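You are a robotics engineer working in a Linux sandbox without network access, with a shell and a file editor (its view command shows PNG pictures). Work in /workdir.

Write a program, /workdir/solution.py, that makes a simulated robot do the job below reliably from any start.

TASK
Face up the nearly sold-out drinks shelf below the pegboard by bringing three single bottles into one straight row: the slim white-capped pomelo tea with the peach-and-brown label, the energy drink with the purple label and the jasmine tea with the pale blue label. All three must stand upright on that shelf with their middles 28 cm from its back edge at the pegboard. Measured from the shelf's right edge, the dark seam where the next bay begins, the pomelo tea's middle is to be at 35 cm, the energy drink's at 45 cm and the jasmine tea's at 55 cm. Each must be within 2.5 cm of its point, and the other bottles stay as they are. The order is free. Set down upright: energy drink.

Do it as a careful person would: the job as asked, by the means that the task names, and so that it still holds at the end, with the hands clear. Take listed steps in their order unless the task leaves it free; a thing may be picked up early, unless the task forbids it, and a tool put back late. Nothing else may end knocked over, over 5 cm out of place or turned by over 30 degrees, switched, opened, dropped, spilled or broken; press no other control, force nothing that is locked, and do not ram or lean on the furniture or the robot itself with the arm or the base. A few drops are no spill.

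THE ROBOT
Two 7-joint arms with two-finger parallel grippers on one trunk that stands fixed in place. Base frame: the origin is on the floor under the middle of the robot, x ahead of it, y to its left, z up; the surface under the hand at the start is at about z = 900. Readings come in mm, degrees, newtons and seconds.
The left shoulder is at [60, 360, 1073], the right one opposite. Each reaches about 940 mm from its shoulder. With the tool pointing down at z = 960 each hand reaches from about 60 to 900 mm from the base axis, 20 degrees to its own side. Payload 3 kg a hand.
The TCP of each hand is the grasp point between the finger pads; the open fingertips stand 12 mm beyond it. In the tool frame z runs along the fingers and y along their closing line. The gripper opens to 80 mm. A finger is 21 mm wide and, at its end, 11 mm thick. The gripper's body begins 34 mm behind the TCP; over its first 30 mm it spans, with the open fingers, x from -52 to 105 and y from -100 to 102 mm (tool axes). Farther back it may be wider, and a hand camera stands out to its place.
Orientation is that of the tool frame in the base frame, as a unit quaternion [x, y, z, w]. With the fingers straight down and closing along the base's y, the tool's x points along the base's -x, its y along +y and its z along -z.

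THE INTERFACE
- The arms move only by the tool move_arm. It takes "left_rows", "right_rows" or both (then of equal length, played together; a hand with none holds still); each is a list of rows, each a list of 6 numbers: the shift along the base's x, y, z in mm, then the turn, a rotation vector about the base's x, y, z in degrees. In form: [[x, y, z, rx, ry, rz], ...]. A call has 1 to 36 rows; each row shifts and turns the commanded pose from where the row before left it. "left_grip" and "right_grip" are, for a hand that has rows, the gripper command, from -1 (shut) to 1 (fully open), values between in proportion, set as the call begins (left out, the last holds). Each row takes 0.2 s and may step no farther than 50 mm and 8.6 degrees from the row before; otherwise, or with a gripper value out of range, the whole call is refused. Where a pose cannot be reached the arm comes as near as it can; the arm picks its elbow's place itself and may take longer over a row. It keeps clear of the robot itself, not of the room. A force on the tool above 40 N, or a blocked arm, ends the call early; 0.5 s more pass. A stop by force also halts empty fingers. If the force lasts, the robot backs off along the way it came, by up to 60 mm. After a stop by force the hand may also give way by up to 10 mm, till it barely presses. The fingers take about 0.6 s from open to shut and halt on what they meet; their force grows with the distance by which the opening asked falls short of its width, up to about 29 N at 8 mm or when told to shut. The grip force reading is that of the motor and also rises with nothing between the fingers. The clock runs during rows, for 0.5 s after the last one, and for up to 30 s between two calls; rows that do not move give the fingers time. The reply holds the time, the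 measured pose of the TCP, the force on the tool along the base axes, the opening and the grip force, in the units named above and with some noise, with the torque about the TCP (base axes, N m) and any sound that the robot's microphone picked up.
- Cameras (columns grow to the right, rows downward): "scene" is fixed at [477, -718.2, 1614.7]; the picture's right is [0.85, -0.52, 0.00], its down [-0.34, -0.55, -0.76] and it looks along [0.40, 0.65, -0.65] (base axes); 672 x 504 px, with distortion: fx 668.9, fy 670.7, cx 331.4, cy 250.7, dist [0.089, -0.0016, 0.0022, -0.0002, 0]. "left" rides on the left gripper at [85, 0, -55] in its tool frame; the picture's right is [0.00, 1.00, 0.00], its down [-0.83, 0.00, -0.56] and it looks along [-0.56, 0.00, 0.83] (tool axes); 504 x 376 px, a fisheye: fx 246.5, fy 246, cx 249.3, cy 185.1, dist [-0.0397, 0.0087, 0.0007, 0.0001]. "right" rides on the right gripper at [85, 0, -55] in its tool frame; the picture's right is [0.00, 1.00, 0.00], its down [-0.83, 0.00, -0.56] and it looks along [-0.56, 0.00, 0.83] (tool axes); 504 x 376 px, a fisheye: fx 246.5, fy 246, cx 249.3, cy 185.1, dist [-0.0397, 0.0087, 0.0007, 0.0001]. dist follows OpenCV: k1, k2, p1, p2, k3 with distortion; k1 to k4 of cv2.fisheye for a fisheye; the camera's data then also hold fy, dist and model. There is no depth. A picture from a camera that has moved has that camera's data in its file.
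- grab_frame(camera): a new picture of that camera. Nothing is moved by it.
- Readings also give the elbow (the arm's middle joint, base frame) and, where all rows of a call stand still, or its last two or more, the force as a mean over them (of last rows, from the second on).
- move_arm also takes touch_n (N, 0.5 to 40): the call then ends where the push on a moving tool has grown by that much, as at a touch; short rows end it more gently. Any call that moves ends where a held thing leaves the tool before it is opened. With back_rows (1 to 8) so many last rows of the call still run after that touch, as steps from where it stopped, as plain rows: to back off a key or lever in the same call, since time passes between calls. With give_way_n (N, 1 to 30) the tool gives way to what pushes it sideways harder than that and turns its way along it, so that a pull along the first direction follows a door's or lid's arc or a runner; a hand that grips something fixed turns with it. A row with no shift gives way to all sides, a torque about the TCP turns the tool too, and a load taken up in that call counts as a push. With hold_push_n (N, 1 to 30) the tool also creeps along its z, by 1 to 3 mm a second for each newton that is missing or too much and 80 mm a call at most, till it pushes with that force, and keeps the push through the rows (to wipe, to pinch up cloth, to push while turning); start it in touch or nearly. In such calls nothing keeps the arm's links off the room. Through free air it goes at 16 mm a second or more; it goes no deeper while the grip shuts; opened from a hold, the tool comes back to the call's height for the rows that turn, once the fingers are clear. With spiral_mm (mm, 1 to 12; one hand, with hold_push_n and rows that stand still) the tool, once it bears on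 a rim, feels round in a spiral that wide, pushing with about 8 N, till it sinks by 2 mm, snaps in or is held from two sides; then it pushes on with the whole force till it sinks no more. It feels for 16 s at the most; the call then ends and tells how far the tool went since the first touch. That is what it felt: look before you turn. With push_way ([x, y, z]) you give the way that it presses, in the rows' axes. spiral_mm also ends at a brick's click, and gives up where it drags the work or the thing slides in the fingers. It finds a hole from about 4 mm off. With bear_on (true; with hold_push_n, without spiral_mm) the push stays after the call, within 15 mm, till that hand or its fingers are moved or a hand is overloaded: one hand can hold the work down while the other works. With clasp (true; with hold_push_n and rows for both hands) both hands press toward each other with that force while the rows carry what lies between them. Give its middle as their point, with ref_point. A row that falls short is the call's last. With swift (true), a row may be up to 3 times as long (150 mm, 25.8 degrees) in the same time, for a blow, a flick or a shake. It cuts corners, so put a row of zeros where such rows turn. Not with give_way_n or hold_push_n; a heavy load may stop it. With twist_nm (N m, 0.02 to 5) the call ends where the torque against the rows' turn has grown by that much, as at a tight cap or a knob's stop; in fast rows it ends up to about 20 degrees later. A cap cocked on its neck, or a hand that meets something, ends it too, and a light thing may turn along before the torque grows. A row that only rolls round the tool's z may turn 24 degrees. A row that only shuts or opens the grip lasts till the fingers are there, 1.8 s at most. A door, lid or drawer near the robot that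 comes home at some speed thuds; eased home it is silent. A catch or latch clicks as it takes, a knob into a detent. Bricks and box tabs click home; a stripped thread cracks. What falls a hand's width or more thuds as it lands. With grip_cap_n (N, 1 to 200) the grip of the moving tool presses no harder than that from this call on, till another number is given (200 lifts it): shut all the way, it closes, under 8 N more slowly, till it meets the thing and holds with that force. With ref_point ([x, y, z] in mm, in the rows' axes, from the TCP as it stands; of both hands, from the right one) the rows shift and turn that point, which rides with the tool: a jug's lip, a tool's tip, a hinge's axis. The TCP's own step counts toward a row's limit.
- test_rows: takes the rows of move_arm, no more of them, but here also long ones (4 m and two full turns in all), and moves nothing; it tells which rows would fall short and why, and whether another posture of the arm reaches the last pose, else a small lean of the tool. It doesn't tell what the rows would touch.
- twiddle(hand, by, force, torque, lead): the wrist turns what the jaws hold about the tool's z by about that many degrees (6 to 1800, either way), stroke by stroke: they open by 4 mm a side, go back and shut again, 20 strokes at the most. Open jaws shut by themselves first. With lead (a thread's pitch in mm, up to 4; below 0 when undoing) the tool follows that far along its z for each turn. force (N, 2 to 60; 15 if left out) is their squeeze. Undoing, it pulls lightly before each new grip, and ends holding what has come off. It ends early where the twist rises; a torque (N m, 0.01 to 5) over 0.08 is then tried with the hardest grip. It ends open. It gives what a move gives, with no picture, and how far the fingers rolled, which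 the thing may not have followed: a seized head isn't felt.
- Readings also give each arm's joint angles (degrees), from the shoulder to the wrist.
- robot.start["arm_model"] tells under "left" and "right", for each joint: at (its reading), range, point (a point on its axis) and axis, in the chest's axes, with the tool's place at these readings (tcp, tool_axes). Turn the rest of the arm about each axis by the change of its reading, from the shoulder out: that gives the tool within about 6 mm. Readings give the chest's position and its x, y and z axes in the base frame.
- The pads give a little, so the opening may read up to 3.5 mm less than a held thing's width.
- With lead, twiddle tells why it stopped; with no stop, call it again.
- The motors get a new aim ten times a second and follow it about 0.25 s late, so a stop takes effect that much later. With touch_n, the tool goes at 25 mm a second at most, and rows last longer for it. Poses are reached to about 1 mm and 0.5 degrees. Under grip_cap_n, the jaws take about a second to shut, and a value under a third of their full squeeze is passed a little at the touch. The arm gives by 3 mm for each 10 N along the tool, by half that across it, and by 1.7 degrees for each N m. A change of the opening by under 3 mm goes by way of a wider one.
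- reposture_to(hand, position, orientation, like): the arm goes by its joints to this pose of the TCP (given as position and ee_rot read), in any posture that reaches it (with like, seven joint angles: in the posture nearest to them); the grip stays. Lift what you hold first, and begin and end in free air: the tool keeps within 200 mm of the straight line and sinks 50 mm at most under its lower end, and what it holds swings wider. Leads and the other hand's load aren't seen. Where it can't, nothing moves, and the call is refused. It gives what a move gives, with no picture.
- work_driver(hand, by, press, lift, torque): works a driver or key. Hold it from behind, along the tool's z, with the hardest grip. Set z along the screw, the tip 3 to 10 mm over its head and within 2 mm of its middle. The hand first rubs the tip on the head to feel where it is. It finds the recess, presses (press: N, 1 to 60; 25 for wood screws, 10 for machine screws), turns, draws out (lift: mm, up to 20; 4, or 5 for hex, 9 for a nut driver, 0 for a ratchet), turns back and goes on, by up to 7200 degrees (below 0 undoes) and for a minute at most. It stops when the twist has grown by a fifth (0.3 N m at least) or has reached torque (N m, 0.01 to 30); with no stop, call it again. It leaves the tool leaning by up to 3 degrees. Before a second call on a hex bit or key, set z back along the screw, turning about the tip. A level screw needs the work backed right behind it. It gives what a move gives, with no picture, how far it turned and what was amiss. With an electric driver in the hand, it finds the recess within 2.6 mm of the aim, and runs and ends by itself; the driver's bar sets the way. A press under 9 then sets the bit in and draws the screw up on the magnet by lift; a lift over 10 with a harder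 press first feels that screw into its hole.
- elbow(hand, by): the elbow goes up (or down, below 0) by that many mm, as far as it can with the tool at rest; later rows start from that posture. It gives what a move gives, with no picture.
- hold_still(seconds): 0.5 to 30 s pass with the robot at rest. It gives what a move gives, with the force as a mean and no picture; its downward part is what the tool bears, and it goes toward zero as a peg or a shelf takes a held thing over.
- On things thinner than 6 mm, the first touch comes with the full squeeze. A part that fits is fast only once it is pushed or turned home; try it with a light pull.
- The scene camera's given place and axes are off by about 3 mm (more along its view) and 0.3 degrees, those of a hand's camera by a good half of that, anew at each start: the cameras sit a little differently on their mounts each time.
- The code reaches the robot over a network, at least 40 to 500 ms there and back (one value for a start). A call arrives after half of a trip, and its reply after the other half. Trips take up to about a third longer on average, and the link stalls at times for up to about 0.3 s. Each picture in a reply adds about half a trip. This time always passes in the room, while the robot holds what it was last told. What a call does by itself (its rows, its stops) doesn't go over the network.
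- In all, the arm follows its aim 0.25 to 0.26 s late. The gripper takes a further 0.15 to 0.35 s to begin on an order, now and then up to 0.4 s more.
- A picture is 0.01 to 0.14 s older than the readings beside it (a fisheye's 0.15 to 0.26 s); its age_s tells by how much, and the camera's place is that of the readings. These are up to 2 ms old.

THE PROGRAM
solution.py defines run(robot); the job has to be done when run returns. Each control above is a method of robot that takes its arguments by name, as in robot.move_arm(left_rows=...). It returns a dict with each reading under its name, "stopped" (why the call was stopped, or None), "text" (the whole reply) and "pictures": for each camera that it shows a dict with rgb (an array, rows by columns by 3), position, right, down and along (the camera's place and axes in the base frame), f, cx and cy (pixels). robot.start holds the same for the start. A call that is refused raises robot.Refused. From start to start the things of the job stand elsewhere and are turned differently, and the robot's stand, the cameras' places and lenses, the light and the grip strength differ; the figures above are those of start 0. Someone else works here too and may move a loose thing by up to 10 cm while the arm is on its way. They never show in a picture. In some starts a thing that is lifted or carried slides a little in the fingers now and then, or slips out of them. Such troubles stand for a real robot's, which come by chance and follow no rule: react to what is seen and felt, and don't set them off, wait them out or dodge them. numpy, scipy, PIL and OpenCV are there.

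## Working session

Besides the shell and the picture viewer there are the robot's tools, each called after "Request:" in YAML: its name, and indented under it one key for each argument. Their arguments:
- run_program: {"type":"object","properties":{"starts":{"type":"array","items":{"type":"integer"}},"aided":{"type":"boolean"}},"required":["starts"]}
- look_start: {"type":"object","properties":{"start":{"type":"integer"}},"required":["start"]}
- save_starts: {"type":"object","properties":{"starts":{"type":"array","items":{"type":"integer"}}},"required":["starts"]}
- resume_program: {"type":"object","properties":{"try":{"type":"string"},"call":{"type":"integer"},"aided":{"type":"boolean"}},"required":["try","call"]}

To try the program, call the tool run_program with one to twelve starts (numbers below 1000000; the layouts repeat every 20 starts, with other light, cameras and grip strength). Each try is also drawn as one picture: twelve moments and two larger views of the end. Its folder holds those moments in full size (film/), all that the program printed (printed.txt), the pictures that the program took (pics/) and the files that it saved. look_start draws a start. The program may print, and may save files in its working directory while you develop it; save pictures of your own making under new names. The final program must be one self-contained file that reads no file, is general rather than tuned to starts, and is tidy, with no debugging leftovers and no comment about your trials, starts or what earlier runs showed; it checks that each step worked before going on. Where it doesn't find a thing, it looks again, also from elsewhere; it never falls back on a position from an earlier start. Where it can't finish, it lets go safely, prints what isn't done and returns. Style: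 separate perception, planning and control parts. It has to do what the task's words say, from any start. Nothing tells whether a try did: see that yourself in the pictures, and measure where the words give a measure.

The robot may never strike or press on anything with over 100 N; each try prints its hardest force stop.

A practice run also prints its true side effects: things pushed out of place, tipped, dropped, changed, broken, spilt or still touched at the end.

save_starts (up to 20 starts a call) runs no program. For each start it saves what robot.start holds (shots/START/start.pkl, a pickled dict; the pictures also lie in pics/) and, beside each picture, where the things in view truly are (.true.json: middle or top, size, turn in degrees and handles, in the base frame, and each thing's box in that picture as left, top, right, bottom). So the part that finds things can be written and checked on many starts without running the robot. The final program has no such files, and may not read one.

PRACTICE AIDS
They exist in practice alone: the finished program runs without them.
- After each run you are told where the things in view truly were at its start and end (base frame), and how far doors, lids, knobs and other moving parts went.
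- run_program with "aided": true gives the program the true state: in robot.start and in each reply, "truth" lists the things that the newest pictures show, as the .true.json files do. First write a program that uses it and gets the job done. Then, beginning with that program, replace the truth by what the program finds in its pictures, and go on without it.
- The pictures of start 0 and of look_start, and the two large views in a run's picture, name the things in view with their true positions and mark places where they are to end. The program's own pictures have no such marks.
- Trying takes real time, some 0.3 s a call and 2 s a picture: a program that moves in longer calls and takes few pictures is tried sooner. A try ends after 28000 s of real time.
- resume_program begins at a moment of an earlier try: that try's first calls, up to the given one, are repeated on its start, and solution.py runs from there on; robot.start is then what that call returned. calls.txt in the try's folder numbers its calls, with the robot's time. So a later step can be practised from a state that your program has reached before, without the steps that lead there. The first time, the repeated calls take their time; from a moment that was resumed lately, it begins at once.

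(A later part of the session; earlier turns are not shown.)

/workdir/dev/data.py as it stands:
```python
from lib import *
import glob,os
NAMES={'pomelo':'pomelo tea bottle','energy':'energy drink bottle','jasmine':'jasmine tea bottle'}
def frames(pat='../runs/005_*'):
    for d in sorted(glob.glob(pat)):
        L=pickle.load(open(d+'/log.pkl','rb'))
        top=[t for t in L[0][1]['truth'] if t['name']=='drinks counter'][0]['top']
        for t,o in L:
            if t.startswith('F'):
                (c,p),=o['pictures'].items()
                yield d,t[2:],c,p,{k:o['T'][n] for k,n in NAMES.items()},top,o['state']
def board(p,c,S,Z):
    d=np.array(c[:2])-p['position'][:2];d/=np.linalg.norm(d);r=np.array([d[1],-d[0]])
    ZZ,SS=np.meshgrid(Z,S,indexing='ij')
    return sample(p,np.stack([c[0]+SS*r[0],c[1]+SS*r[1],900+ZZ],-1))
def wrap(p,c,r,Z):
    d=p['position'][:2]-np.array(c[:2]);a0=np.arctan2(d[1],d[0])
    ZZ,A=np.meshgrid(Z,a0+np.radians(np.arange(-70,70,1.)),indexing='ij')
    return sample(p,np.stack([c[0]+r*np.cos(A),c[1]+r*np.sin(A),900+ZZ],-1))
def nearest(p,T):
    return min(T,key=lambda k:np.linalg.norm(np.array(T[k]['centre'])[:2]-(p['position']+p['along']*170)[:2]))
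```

View /workdir/view/a.png

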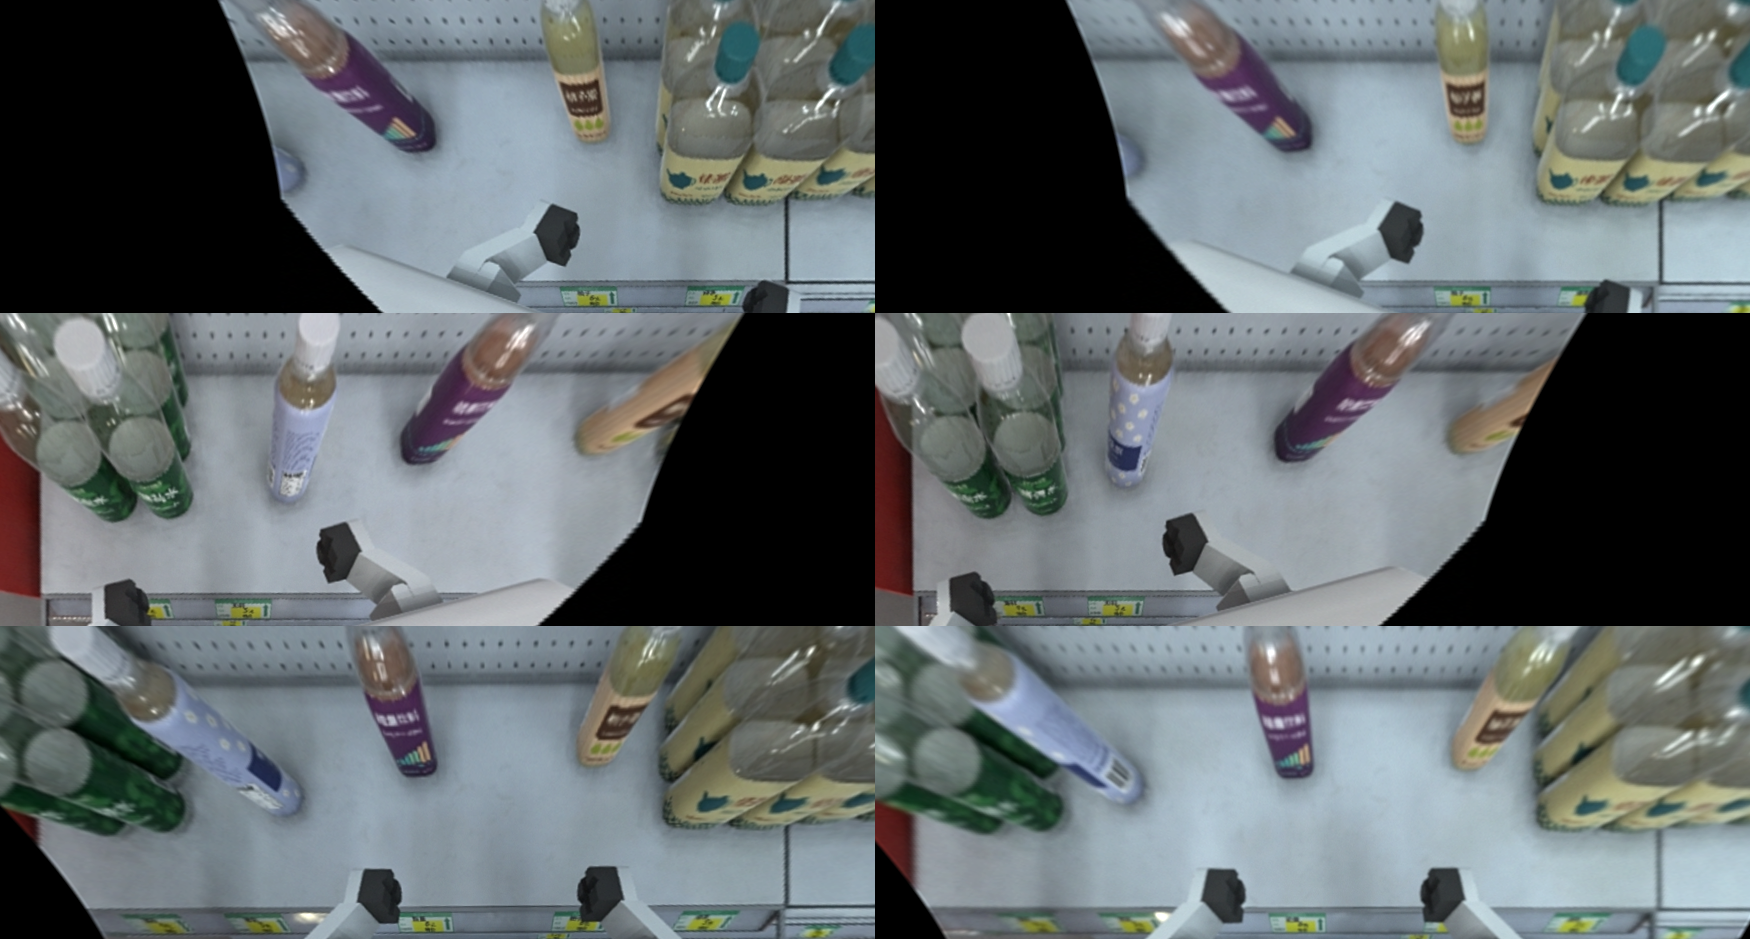

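```bash
cd /workdir; cp solution.py dev/aided1.py; cat > dev/p1.py <<'E'
"""Face up a drinks shelf: bring three bottles into one row near its front.

The hand cameras measure the shelf, the three bottles and whatever else stands there.
Each bottle is taken round its body by a level hand, carried just above the shelf, set
down by touch and looked at again. Lengths are in mm, angles in degrees, forces in N.
"""
import warnings
from dataclasses import dataclass
from itertools import product
from typing import Callable

import cv2
import numpy as np
from scipy import ndimage
from scipy.spatial.transform import Rotation

# ======================================================================================
# The job
# ======================================================================================

SHELF_Z = 900.0         # height of the shelf in the base frame
SHELF_DEPTH = 355.0     # from the pegboard to the front edge
BAY_LENGTH = 1200.0     # from the seam to the left end
STOCK_HEIGHT = 208.0    # nothing on the shelf is taller
ROW_DEPTH = 280.0       # from the pegboard to the middles of the row
ALLOWED_ERROR = 25.0    # what the task allows
GOOD_ERROR = 12.0       # a bottle that is farther off than this is placed again


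def ramp(value, zero, one):
    """Rises smoothly from 0 at `zero` to 1 at `one`."""
    return np.clip((value - zero) / (one - zero), 0.0, 1.0)


# How much a pixel looks like a label, from its white-balanced log(R/G) and log(B/G).
def peach_and_brown(red, blue):
    return (ramp(red, 0.07, 0.16) * ramp(red, 0.7, 0.55) * ramp(blue, -0.06, -0.15)
            * ramp(red + 0.4 * blue, 0.0, 0.07))


def purple(red, blue):
    return ramp(red, 0.05, 0.22) * ramp(blue, 0.05, 0.22)


def pale_blue(red, blue):
    return ramp(blue, 0.03, 0.10) * ramp(red, 0.08, 0.03) * ramp(red, -0.3, -0.2)


@dataclass(frozen=True)
class Section:
    """A level cut through a bottle: a circle (power 2) or a rounded square (more)."""
    height: float
    half_width: float
    power: float

    def points(self, middle, turn, bearings):
        """Where the surface lies at these bearings from the axis."""
        local, world = np.radians(bearings - turn), np.radians(bearings)
        norm = np.abs(np.cos(local)) ** self.power + np.abs(np.sin(local)) ** self.power
        radius = self.half_width / norm ** (1 / self.power)
        return np.stack([middle[0] + radius * np.cos(world), middle[1] + radius * np.sin(world),
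                         np.full_like(radius, SHELF_Z + self.height)], -1)

    def half_span(self, turn):
        """Half the width between two jaws that are turned against the faces by `turn`."""
        dual, turn = self.power / (self.power - 1), np.radians(turn)
        norm = np.abs(np.cos(turn)) ** dual + np.abs(np.sin(turn)) ** dual
        return self.half_width * norm ** (1 / dual)


@dataclass(frozen=True)
class Bottle:
    name: str
    slot: float             # from the seam to its place in the row
    label: Callable
    foot: Section           # lower end of the label
    body: Section           # the straight part, up to this height
    rim: Section            # upper end of the label
    grip_height: float      # above the centre of mass, below any loose cup

    @property
    def radius(self):
        return self.body.half_span(45.0)


# In the order of the work: each bottle reaches its place past no other.
BOTTLES = (
    Bottle("pomelo tea", 350.0, peach_and_brown,
           Section(6, 27.5, 3.0), Section(100, 29.5, 3.0), Section(107, 29.5, 3.0), 95.0),
    Bottle("energy drink", 450.0, purple,
           Section(4, 30.0, 3.5), Section(90, 32.0, 3.5), Section(117, 31.5, 2.2), 92.0),
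    Bottle("jasmine tea", 550.0, pale_blue,
           Section(8, 27.0, 2.0), Section(145, 30.5, 2.0), Section(158, 28.5, 2.0), 105.0),
)


def heading(yaw):
    """The level unit vector for each yaw."""
    yaw = np.radians(yaw)
    return np.stack([np.cos(yaw), np.sin(yaw)], -1)


def at_height(xy, z):
    return np.concatenate([xy, np.broadcast_to(z, xy.shape[:-1])[..., None]], -1)


def mesh(first, second):
    return np.stack(np.meshgrid(first, second, indexing="ij"), -1)


# ======================================================================================
# Perception
# ======================================================================================

# Boxes in the tool frame (x, y, z ranges) that hide the room from the hand's own camera.
OWN_HAND = (((-15, 15), (35, 56), (-14, 16)), ((-15, 15), (-56, -35), (-14, 16)),
            ((-15, 15), (38, 70), (-40, -8)), ((-15, 15), (-70, -38), (-40, -8)),
            ((-30, 24), (-110, 110), (-60, -32)))


class View:
    """One picture of a hand's fisheye camera, white-balanced on the grey furniture."""

    LENS_LIMIT = 1.0    # radians from the optical axis

    def __init__(self, picture, tcp, tool_axes):
        self.position = np.asarray(picture["position"], float)
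        self.axes = np.array([picture[key] for key in ("right", "down", "along")], float)
        self.focal = np.array([picture["f"], picture["fy"]])
        self.centre = np.array([picture["cx"], picture["cy"]])
        self.dist = np.asarray(picture["dist"], float)
        rgb = cv2.GaussianBlur(picture["rgb"].astype(np.float32), (0, 0), 0.7)
        self.open = self._open_pixels(rgb.shape[:2], tcp, tool_axes)
        logs = np.log(rgb / self._white(rgb) + 0.04)
        self.red = logs[..., 0] - logs[..., 1]
        self.blue = logs[..., 2] - logs[..., 1]
        self.light = logs.mean(-1)
        # The left wall casts some red on the shelf, so more red than blue passes as grey.
        self.grey = (self.red > -0.07) & (self.red < 0.13) & (np.abs(self.blue) < 0.07)
        self.labels = {b: b.label(self.red, self.blue).astype(np.float32) for b in BOTTLES}

    def _open_pixels(self, shape, tcp, tool_axes):
        """Pixels inside the lens circle that the gripper does not cover."""
        mask = np.zeros(shape, np.uint8)
        radius = self.focal[0] * self._distort(self.LENS_LIMIT)
        cv2.circle(mask, tuple(int(c) for c in self.centre), int(radius), 1, -1)
        for xs, (y0, y1), zs in OWN_HAND:
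            cuts = np.linspace(y0, y1, int(y1 - y0) // 15 + 1)
            for ys in zip(cuts, cuts[1:]):
                corners = np.array(list(product(xs, ys, zs))) @ tool_axes.T + tcp
                hull = cv2.convexHull(np.rint(self.project(corners)).astype(np.int32))
                cv2.fillConvexPoly(mask, hull, 0)
        return mask.astype(np.float32)

    def _white(self, rgb):
        pixels = rgb[(self.open > 0) & (rgb.min(-1) > 25)]
        tint = np.log(pixels[:, ::2] / pixels[:, 1:2])
        off_grey = np.linalg.norm(tint - np.median(tint, 0), axis=1)
        return np.median(pixels[off_grey <= max(0.06, np.percentile(off_grey, 20))], 0)

    def _distort(self, angle):
        return angle * (1 + sum(k * angle ** (2 * i + 2) for i, k in enumerate(self.dist[:4])))

    def project(self, points):
        local = (points - self.position) @ self.axes.T
        across = np.hypot(local[..., 0], local[..., 1]) + 1e-9
        angle = np.minimum(np.arctan2(across, local[..., 2]), 1.6)
        return local[..., :2] * (self._distort(angle) / across)[..., None] * self.focal + self.centre

    def read(self, image, pixels):
        """The image's values at these pixels; NaN where the room is not in sight."""
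        where = np.moveaxis(pixels[..., ::-1], -1, 0)
        values = ndimage.map_coordinates(np.asarray(image, np.float32), where, order=1)
        return np.where(ndimage.map_coordinates(self.open, where, order=0) > 0, values, np.nan)

    def sample(self, image, points):
        return self.read(image, self.project(points))


def quietly(statistic, values, axis):
    """A NaN-skipping statistic that gives NaN for an empty slice without a warning."""
    with warnings.catch_warnings():
        warnings.simplefilter("ignore", RuntimeWarning)
        return statistic(values, axis=axis)


@dataclass(frozen=True)
class Shelf:
    """Shelf coordinates: `depth` from the pegboard, `along` leftward from the seam."""
    corner: np.ndarray
    yaw: float              # of the direction toward the pegboard

    @property
    def axes(self):
        return heading(np.array([self.yaw + 180, self.yaw + 90]))

    def to_base(self, depth_along):
        return self.corner + np.asarray(depth_along) @ self.axes

    def from_base(self, xy):
        return (xy - self.corner) @ self.axes.T

    def goal(self, bottle):
        return self.to_base([ROW_DEPTH, bottle.slot])


def shelf_brightness(views, xy, reach):
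    """Brightness of the grey surface at shelf height, from the views within reach of it."""
    layers = []
    for view in views:
        pixels = view.project(at_height(xy, SHELF_Z))
        usable = view.read(view.grey, pixels) > 0.5
        usable &= np.linalg.norm(xy - view.position[:2], axis=-1) < reach
        layers.append(np.where(usable, view.read(view.light, pixels), np.nan))
    return quietly(np.nanmean, layers, 0)


def line_profile(brightness, least):
    """The median of each row that has at least so many readings."""
    enough = np.isfinite(brightness).sum(1) >= least
    return np.where(enough, quietly(np.nanmedian, brightness, 1), np.nan)


def find_back_edge(views):
    """The farthest dark line across the shelf's plane, as (x at y = 0, yaw), or None."""
    step, xs, ys = 2.0, np.arange(500.0, 1400.0, 2.0), np.arange(-700.0, 700.0, 7.0)
    brightness = shelf_brightness(views, mesh(xs, ys), 700.0)
    columns, best = np.arange(len(ys)), None
    for yaw in np.arange(-15.0, 15.1, 0.25):
        shift = np.rint(-ys * np.tan(np.radians(yaw)) / step).astype(int)
        rows = np.clip(np.arange(len(xs))[:, None] + shift, 0, len(xs) - 1)
        profile = ndimage.uniform_filter1d(
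            np.nan_to_num(line_profile(brightness[rows, columns], 40), nan=-9.0), 3)
        in_front = np.minimum(np.roll(profile, 14), np.roll(profile, 40))
        behind = np.maximum(np.roll(profile, -10), np.roll(profile, -18))
        dark = np.where(behind > profile + 0.05, in_front - profile, 0.0) * (profile > -2)
        lines = np.flatnonzero(dark > 0.2)
        if len(lines):
            last = lines[lines > lines[-1] - 15]
            i = last[np.argmax(dark[last])]
            rank = (xs[i] / 200 + dark[i]) if best is None or abs(xs[i] - best[1]) > 100 else None
            if best is None or (rank > best[1] / 200 + best[0] if rank else dark[i] > best[0]):
                best = (dark[i], xs[i], yaw)
    return best and best[1:]


def find_shelf(views):
    """The corner where the seam meets the pegboard, and the shelf's yaw; None if unseen."""
    edge = find_back_edge(views)
    if edge is None:
        return None
    frame = Shelf(np.array([edge[0], 0.0]), edge[1])
    along = np.arange(-1100.0, 0.0, 1.0)
    strip = mesh(np.arange(SHELF_DEPTH - 95, SHELF_DEPTH - 15, 2.0), along)
    profile = line_profile(shelf_brightness(views, frame.to_base(strip), 500.0).T, 15)
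    beside = np.min([np.roll(profile, k) for k in (-30, -14, 14, 30)], 0)
    dark = np.nan_to_num(beside - profile) * (beside > -0.4)
    if dark.max() < 0.2:
        return None
    return Shelf(frame.to_base([0.0, along[np.argmax(dark)]]), frame.yaw)


@dataclass(frozen=True)
class Sighting:
    """A bottle seen standing upright."""
    xy: np.ndarray
    turn: float             # of its faces, modulo 90
    support: float          # the share of its outline that the pictures bear out


def label_scores(view, bottle, places):
    """How well the view shows the label, and only the label, of a bottle at each place."""
    low, high, radius = bottle.foot.height, bottle.rim.height, bottle.body.half_width
    inside = [(radius * np.cos(a), radius * np.sin(a), z) for a in (-0.9, -0.4, 0.0, 0.4, 0.9)
              for z in np.linspace(low + 8, high - 8, 6)]
    outside = [(0.0, side * (radius + 14), z) for side in (-1, 1) for z in (0.3 * high, 0.7 * high)]
    outside += [(reach, side, z) for side in (-12, 0, 12)
                for reach, z in ((radius + 12, 0.0), (radius - 4, high + 14))]
    offsets = np.array(inside + outside)
    toward = view.position[:2] - places
    toward /= np.linalg.norm(toward, axis=-1, keepdims=True) + 1e-9
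    across = toward[:, ::-1] * [-1, 1]
    xy = places[:, None] + offsets[:, :1] * toward[:, None] + offsets[:, 1:2] * across[:, None]
    values = np.nan_to_num(view.sample(view.labels[bottle], at_height(xy, SHELF_Z + offsets[:, 2])))
    return values[:, :len(inside)].mean(1) - values[:, len(inside):].mean(1)


def label_outline(view, bottle, state):
    """Pixels on the label's outline (left, top, right, bottom) for state = (x, y, turn)."""
    middle, turn = state[:2], state[2]
    toward = view.position[:2] - middle
    facing = np.degrees(np.arctan2(toward[1], toward[0]))
    ring = bottle.body.points(middle, turn, facing + np.arange(-130.0, 130.0, 2.0))[:, :2]
    rays = ring - view.position[:2]
    bearing = (rays @ [toward[1], -toward[0]]) / (rays @ -toward)
    heights = SHELF_Z + np.linspace(bottle.foot.height + 16, bottle.body.height, 12)
    left, right = (np.tile(ring[pick(bearing)], (12, 1)) for pick in (np.argmax, np.argmin))
    arc = facing + np.linspace(-50.0, 50.0, 12)
    return view.project(np.stack([at_height(left, heights), bottle.rim.points(middle, turn, arc),
                                  at_height(right, heights[::-1]),
                                  bottle.foot.points(middle, turn, arc[::-1])]))


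def edge_offsets(view, bottle, outline, search):
    """Outward normals of the outline, how far along each the label ends, and how clearly."""
    tangent = np.gradient(outline, axis=1)
    normal = tangent[..., ::-1] * [1, -1] / np.linalg.norm(tangent, axis=-1, keepdims=True)
    normal *= np.sign(((outline - outline.mean((0, 1))) * normal).sum())
    steps = np.arange(-search - 2.5, search + 2.51, 0.5)
    profile = view.read(view.labels[bottle], outline[..., None, :] + steps[:, None] * normal[..., None, :])
    kernel = np.array([1, 1, 2, 2, 1, 0, -1, -2, -2, -1, -1]) / 7
    drop = np.lib.stride_tricks.sliding_window_view(profile, len(kernel), -1) @ kernel
    steps = steps[5:-5]
    in_sight = np.isfinite(drop[..., len(steps) // 2])
    drop = np.nan_to_num(drop)
    best = np.argmax(drop * (1 - 0.4 * np.abs(steps) / search), -1)[..., None]
    clarity = np.take_along_axis(drop, best, -1)
    weights = np.maximum(drop - 0.6 * clarity, 0) * (np.abs(steps - steps[best]) <= 2) + 1e-9
    offset = (weights * steps).sum(-1) / weights.sum(-1)
    return normal, offset, ramp(clarity[..., 0], 0.15, 0.4), in_sight


def fit_outline(views, bottle, xy, turn):
    """Moves the bottle's outline onto the label's edges in all the views."""
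    state, swell = np.array([*xy, turn]), 0.0       # blur makes a label swell by `swell` px
    nudges = np.diag([1.0, 1.0, 4.0])
    for search in (10.0, 8.0, 6.0, 4.0, 3.0, 3.0):
        rows, misses, weights, seen = [], [], [], []
        for view in views:
            outline = label_outline(view, bottle, state)
            normal, offset, clarity, in_sight = edge_offsets(view, bottle, outline, search)
            slopes = [((label_outline(view, bottle, state + n) - outline) * normal).sum(-1) for n in nudges]
            rows.append(np.stack(slopes + [np.ones_like(offset)], -1).reshape(-1, 4))
            misses.append(offset.ravel() - swell)
            weights.append(clarity.ravel())
            seen.append(in_sight.ravel())
        rows, misses, weights, seen = map(np.concatenate, (rows, misses, weights, seen))
        weights = weights / (1 + (3 * misses / search) ** 2)
        damping = np.diag([0.05, 0.05, 0.3, 4.0])
        change = np.linalg.solve(rows.T * weights @ rows + damping,
                                 rows.T * weights @ misses - damping[3] * swell)
        state, swell = state + change[:3] @ nudges, swell + change[3]
    return Sighting(state[:2], state[2] % 90, weights.sum() / max(seen.sum(), 0.6 * len(seen)))


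def find_bottle(views, shelf, bottle, near=None):
    """The bottle standing upright on the shelf (within a hand of `near`), or None."""
    if near is None:
        places = shelf.to_base(mesh(np.arange(24.0, SHELF_DEPTH, 8.0), np.arange(0.0, BAY_LENGTH, 8.0)))
    else:
        places = near + mesh(*[np.arange(-128.0, 129.0, 4.0)] * 2)
    places = places.reshape(-1, 2)
    scores = np.array([label_scores(view, bottle, places) for view in views])
    best = np.argmax((np.maximum(scores, 0) ** 2).sum(0))
    clear = [view for view, score in zip(views, scores[:, best])
             if score > max(0.35, 0.7 * scores[:, best].max())]
    if not clear:
        return None
    turns = (0.0, 30.0, 60.0) if bottle.body.power > 2 else (0.0,)
    sighting = max((fit_outline(clear, bottle, places[best], t) for t in turns), key=lambda s: s.support)
    return sighting if sighting.support > 0.45 else None


class Stock:
    """A map of what stands on the shelf, other than the bottles that were sighted."""

    CELL = 3.0
    ORIGIN = np.array([0.0, -150.0])    # in shelf coordinates
    SIZE = np.array([SHELF_DEPTH + 250, BAY_LENGTH + 300])

    def __init__(self, views, shelf, sightings):
        self.shelf = shelf
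        cells = self.ORIGIN + mesh(*(np.arange(0.0, size, self.CELL) for size in self.SIZE))
        xy = shelf.to_base(cells)
        bare, covered = np.zeros((2, *xy.shape[:2]), bool)
        for view in views:
            plain = cv2.morphologyEx((view.grey & (view.light > -0.55)).astype(np.uint8),
                                     cv2.MORPH_OPEN, np.ones((4, 4), np.uint8))
            values = view.sample(plain, at_height(xy, SHELF_Z + 5))
            telling = np.isfinite(values)
            for bottle, sighting in sightings.items():
                telling &= ~self._behind(view, xy, sighting.xy, bottle.radius + 8)
            bare |= telling & (values > 0.5)
            covered |= telling & (values <= 0.5)
        taken = covered & ~bare & (cells[..., 0] > 20) & (cells[..., 0] < SHELF_DEPTH - 10)
        self.taken = ndimage.binary_opening(taken, np.ones((4, 4)))
        self.room = np.full(taken.shape, 999.0)
        if self.taken.any():
            self.room = ndimage.distance_transform_edt(~self.taken) * self.CELL - self.CELL

    @staticmethod
    def _behind(view, xy, middle, radius):
        """Which spots on the shelf a bottle hides from the view."""
        ray = view.position[:2] - xy
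        below_top = min(1.0, STOCK_HEIGHT / (view.position[2] - SHELF_Z))
        share = np.clip(((middle - xy) * ray).sum(-1) / ((ray * ray).sum(-1) + 1e-9), 0, below_top)
        return np.linalg.norm(xy + share[..., None] * ray - middle, axis=-1) < radius

    def distance(self, xy):
        """From each spot to the nearest stock."""
        index = np.rint((self.shelf.from_base(xy) - self.ORIGIN) / self.CELL).astype(int)
        index = np.clip(index, 0, np.array(self.room.shape) - 1)
        return self.room[index[..., 0], index[..., 1]]
E
cat > dev/t1.py <<'E'
from data import *
import p1 as S,time,collections
np.set_printoptions(precision=1,suppress=True,linewidth=200)
KB=dict(zip(NAMES,S.BOTTLES))
def mk(c,p,st): return S.View(p,np.array(st[c+'_position']),Rot.from_quat(st[c+'_ee_rot']).as_matrix())
def tshelf(top): return S.Shelf(np.array([round((top[0]-568)/50)*50+950.,top[1]-600]),0.)
if __name__=='__main__':
    runs=collections.defaultdict(list)
    for d,t,c,p,T,top,st in frames():
        if c!='scene': runs[d].append((t,mk(c,p,st),T,top,p))
    E=collections.defaultdict(list)
    for d,F in runs.items():
        top=F[0][3];ts=tshelf(top);t0=time.time()
        V=[f[1] for f in F[:3]];sh=S.find_shelf(V);t1=time.time()
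        line=f"{d[-4:]} shelf {sh.corner-ts.corner} {sh.yaw} {t1-t0:.1f}s"
        for V,T in((V,F[2][2]),([f[1] for f in F if f[0]=='final'],F[-1][2])):
          for k,b in KB.items():
            s=S.find_bottle(V,sh,b);line+=f" | {s.xy-T[k]['centre'][:2]} {s.support:.2f}" if s else ' | none'
        print(line,f'{time.time()-t1:.1f}s')
        for t,v,T,top,p in F:
            if t in('over','pre','near','out'):
                k=nearest(p,T);c=np.array(T[k]['centre'][:2]);s=S.find_bottle([v],sh,KB[k],c+[7,-5])
                u=c-v.position[:2];u/=np.linalg.norm(u)
                if s is None: print('  miss',t,k);continue
                e=s.xy-c;E[k,t].append([e@u,e@[-u[1],u[0]],(s.turn-T[k]['yaw']+45)%90-45,s.support*100])
    for k,v in sorted(E.items()): v=np.array(v);print(k,'mean',v.mean(0),'min',v.min(0),'max',v.max(0))
E
cd dev; python3 t1.py
```

```text
art1 shelf [2.7 2. ] 0.25 1.2s | [3.1 1.5] 0.64 | [3.3 5.8] 0.56 | [-3.1  2.6] 0.59 | [ 1.6 -0.6] 0.51 | [3.9 3.2] 0.51 | none 2.6s
  miss near jasmine
  miss out jasmine
rt10 shelf [-4.7  2. ] -0.25 1.2s | [ 2.6 -0.6] 0.74 | [4.2 0.3] 0.58 | [-2.1 -1.6] 0.53 | [2.  1.9] 0.47 | [4.5 1.3] 0.56 | [-1.  0.] 0.67 2.8s
  miss out energy
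rt14 shelf [2. 4.] 0.0 1.5s | [5.4 1.5] 0.64 | [6.5 5.5] 0.54 | [0.8 2.6] 0.53 | [4.2 2.9] 0.51 | none | [2.3 2.8] 0.62 3.0s
  miss pre jasmine
  miss pre jasmine
rt17 shelf [-5.8  1. ] -0.5 0.9s | [ 0.8 -0.2] 0.74 | [3.5 2.3] 0.60 | [2.2 2.9] 0.50 | [ 0.6 -0.2] 0.50 | [ 3.4 -0.1] 0.63 | none 2.0s
  miss pre energy
art2 shelf [0. 4.] 0.0 0.8s | [3.8 0.6] 0.71 | [4.5 2.8] 0.52 | [-1.2 -1.4] 0.62 | none | [5.4 2.6] 0.56 | [-0.9 -0.8] 0.70 1.9s
art4 shelf [2.4 5. ] 0.25 1.0s | [2.7 0.5] 0.60 | [5.  4.9] 0.52 | [-2.8 -0.8] 0.70 | [0.8 1.4] 0.69 | none | [-2.5  0.1] 0.70 1.8s
  miss pre jasmine
  miss near jasmine
  miss out jasmine
art6 shelf [0. 2.] 0.0 1.0s | [4.  0.6] 0.70 | [4.5 5. ] 0.63 | [-2.6  2.6] 0.52 | [1.8 0.7] 0.56 | [3.7 1.9] 0.52 | none 2.4s
  miss pre energy
  miss over jasmine
  miss near jasmine
  miss out jasmine
art9 shelf [3.7 6. ] 0.5 1.2s | [4.3 2.2] 0.74 | [3.8 4.7] 0.58 | [-3.6  1.6] 0.59 | [ 3.  -0.2] 0.54 | [3.  0.6] 0.65 | [-0.9  3.1] 0.54 2.5s
  miss near jasmine
('energy', 'near') mean [ 6.4 -1.4 -1.7 53.7] min [ 3.5 -4.2 -6.7 48.5] max [ 9.5  0.9 19.3 62.3]
('energy', 'out') mean [ 6.9 -1.1 -5.8 54.1] min [ 5.  -2.7 -8.8 48.3] max [10.2  0.9 -3.5 58.2]
('energy', 'over') mean [  5.8  -2.7 -19.9  56. ] min [  3.6  -5.3 -35.2  48.9] max [ 7.4  0.7 -7.4 68.2]
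('energy', 'pre') mean [  8.8  -2.7 -16.1  51.2] min [  4.2  -4.5 -20.1  48.7] max [14.7  0.7 -5.1 54.1]
('jasmine', 'near') mean [ 0.4  0.8 -3.  51.5] min [ -2.7  -0.8 -21.   48. ] max [ 2.4  2.5  9.  53.9]
('jasmine', 'out') mean [-1.8  0.3 -3.  56.4] min [ -7.   -2.1 -40.   48.9] max [ 2.2  2.6 30.  74.4]
('jasmine', 'over') mean [-0.2  1.1 10.9 59.2] min [ -2.1  -0.8 -21.   54.6] max [ 2.8  3.3 39.  65.8]
('jasmine', 'pre') mean [-6.3  0.6  6.  61.2] min [-10.   -0.8 -21.   51.3] max [-3.1  2.5 39.  73.4]
('pomelo', 'near') mean [ 1.7 -0.  -3.4 60.1] min [ 0.2 -1.2 -3.8 53.1] max [ 5.1  1.7 -3.  65.8]
('pomelo', 'out') mean [ 2.3  0.4 -6.5 56.6] min [ 1.2 -1.  -7.7 52.2] max [ 5.2  1.9 -4.9 60.9]
('pomelo', 'over') mean [ 1.8  0.5 -8.7 59.7] min [ -0.2  -1.1 -10.4  55.1] max [ 5.2  1.9 -6.8 61.9]
('pomelo', 'pre') mean [ 2.7 -0.4 -4.4 73.2] min [-0.  -1.7 -5.5 71.1] max [ 6.3  1.5 -3.1 76. ]
```

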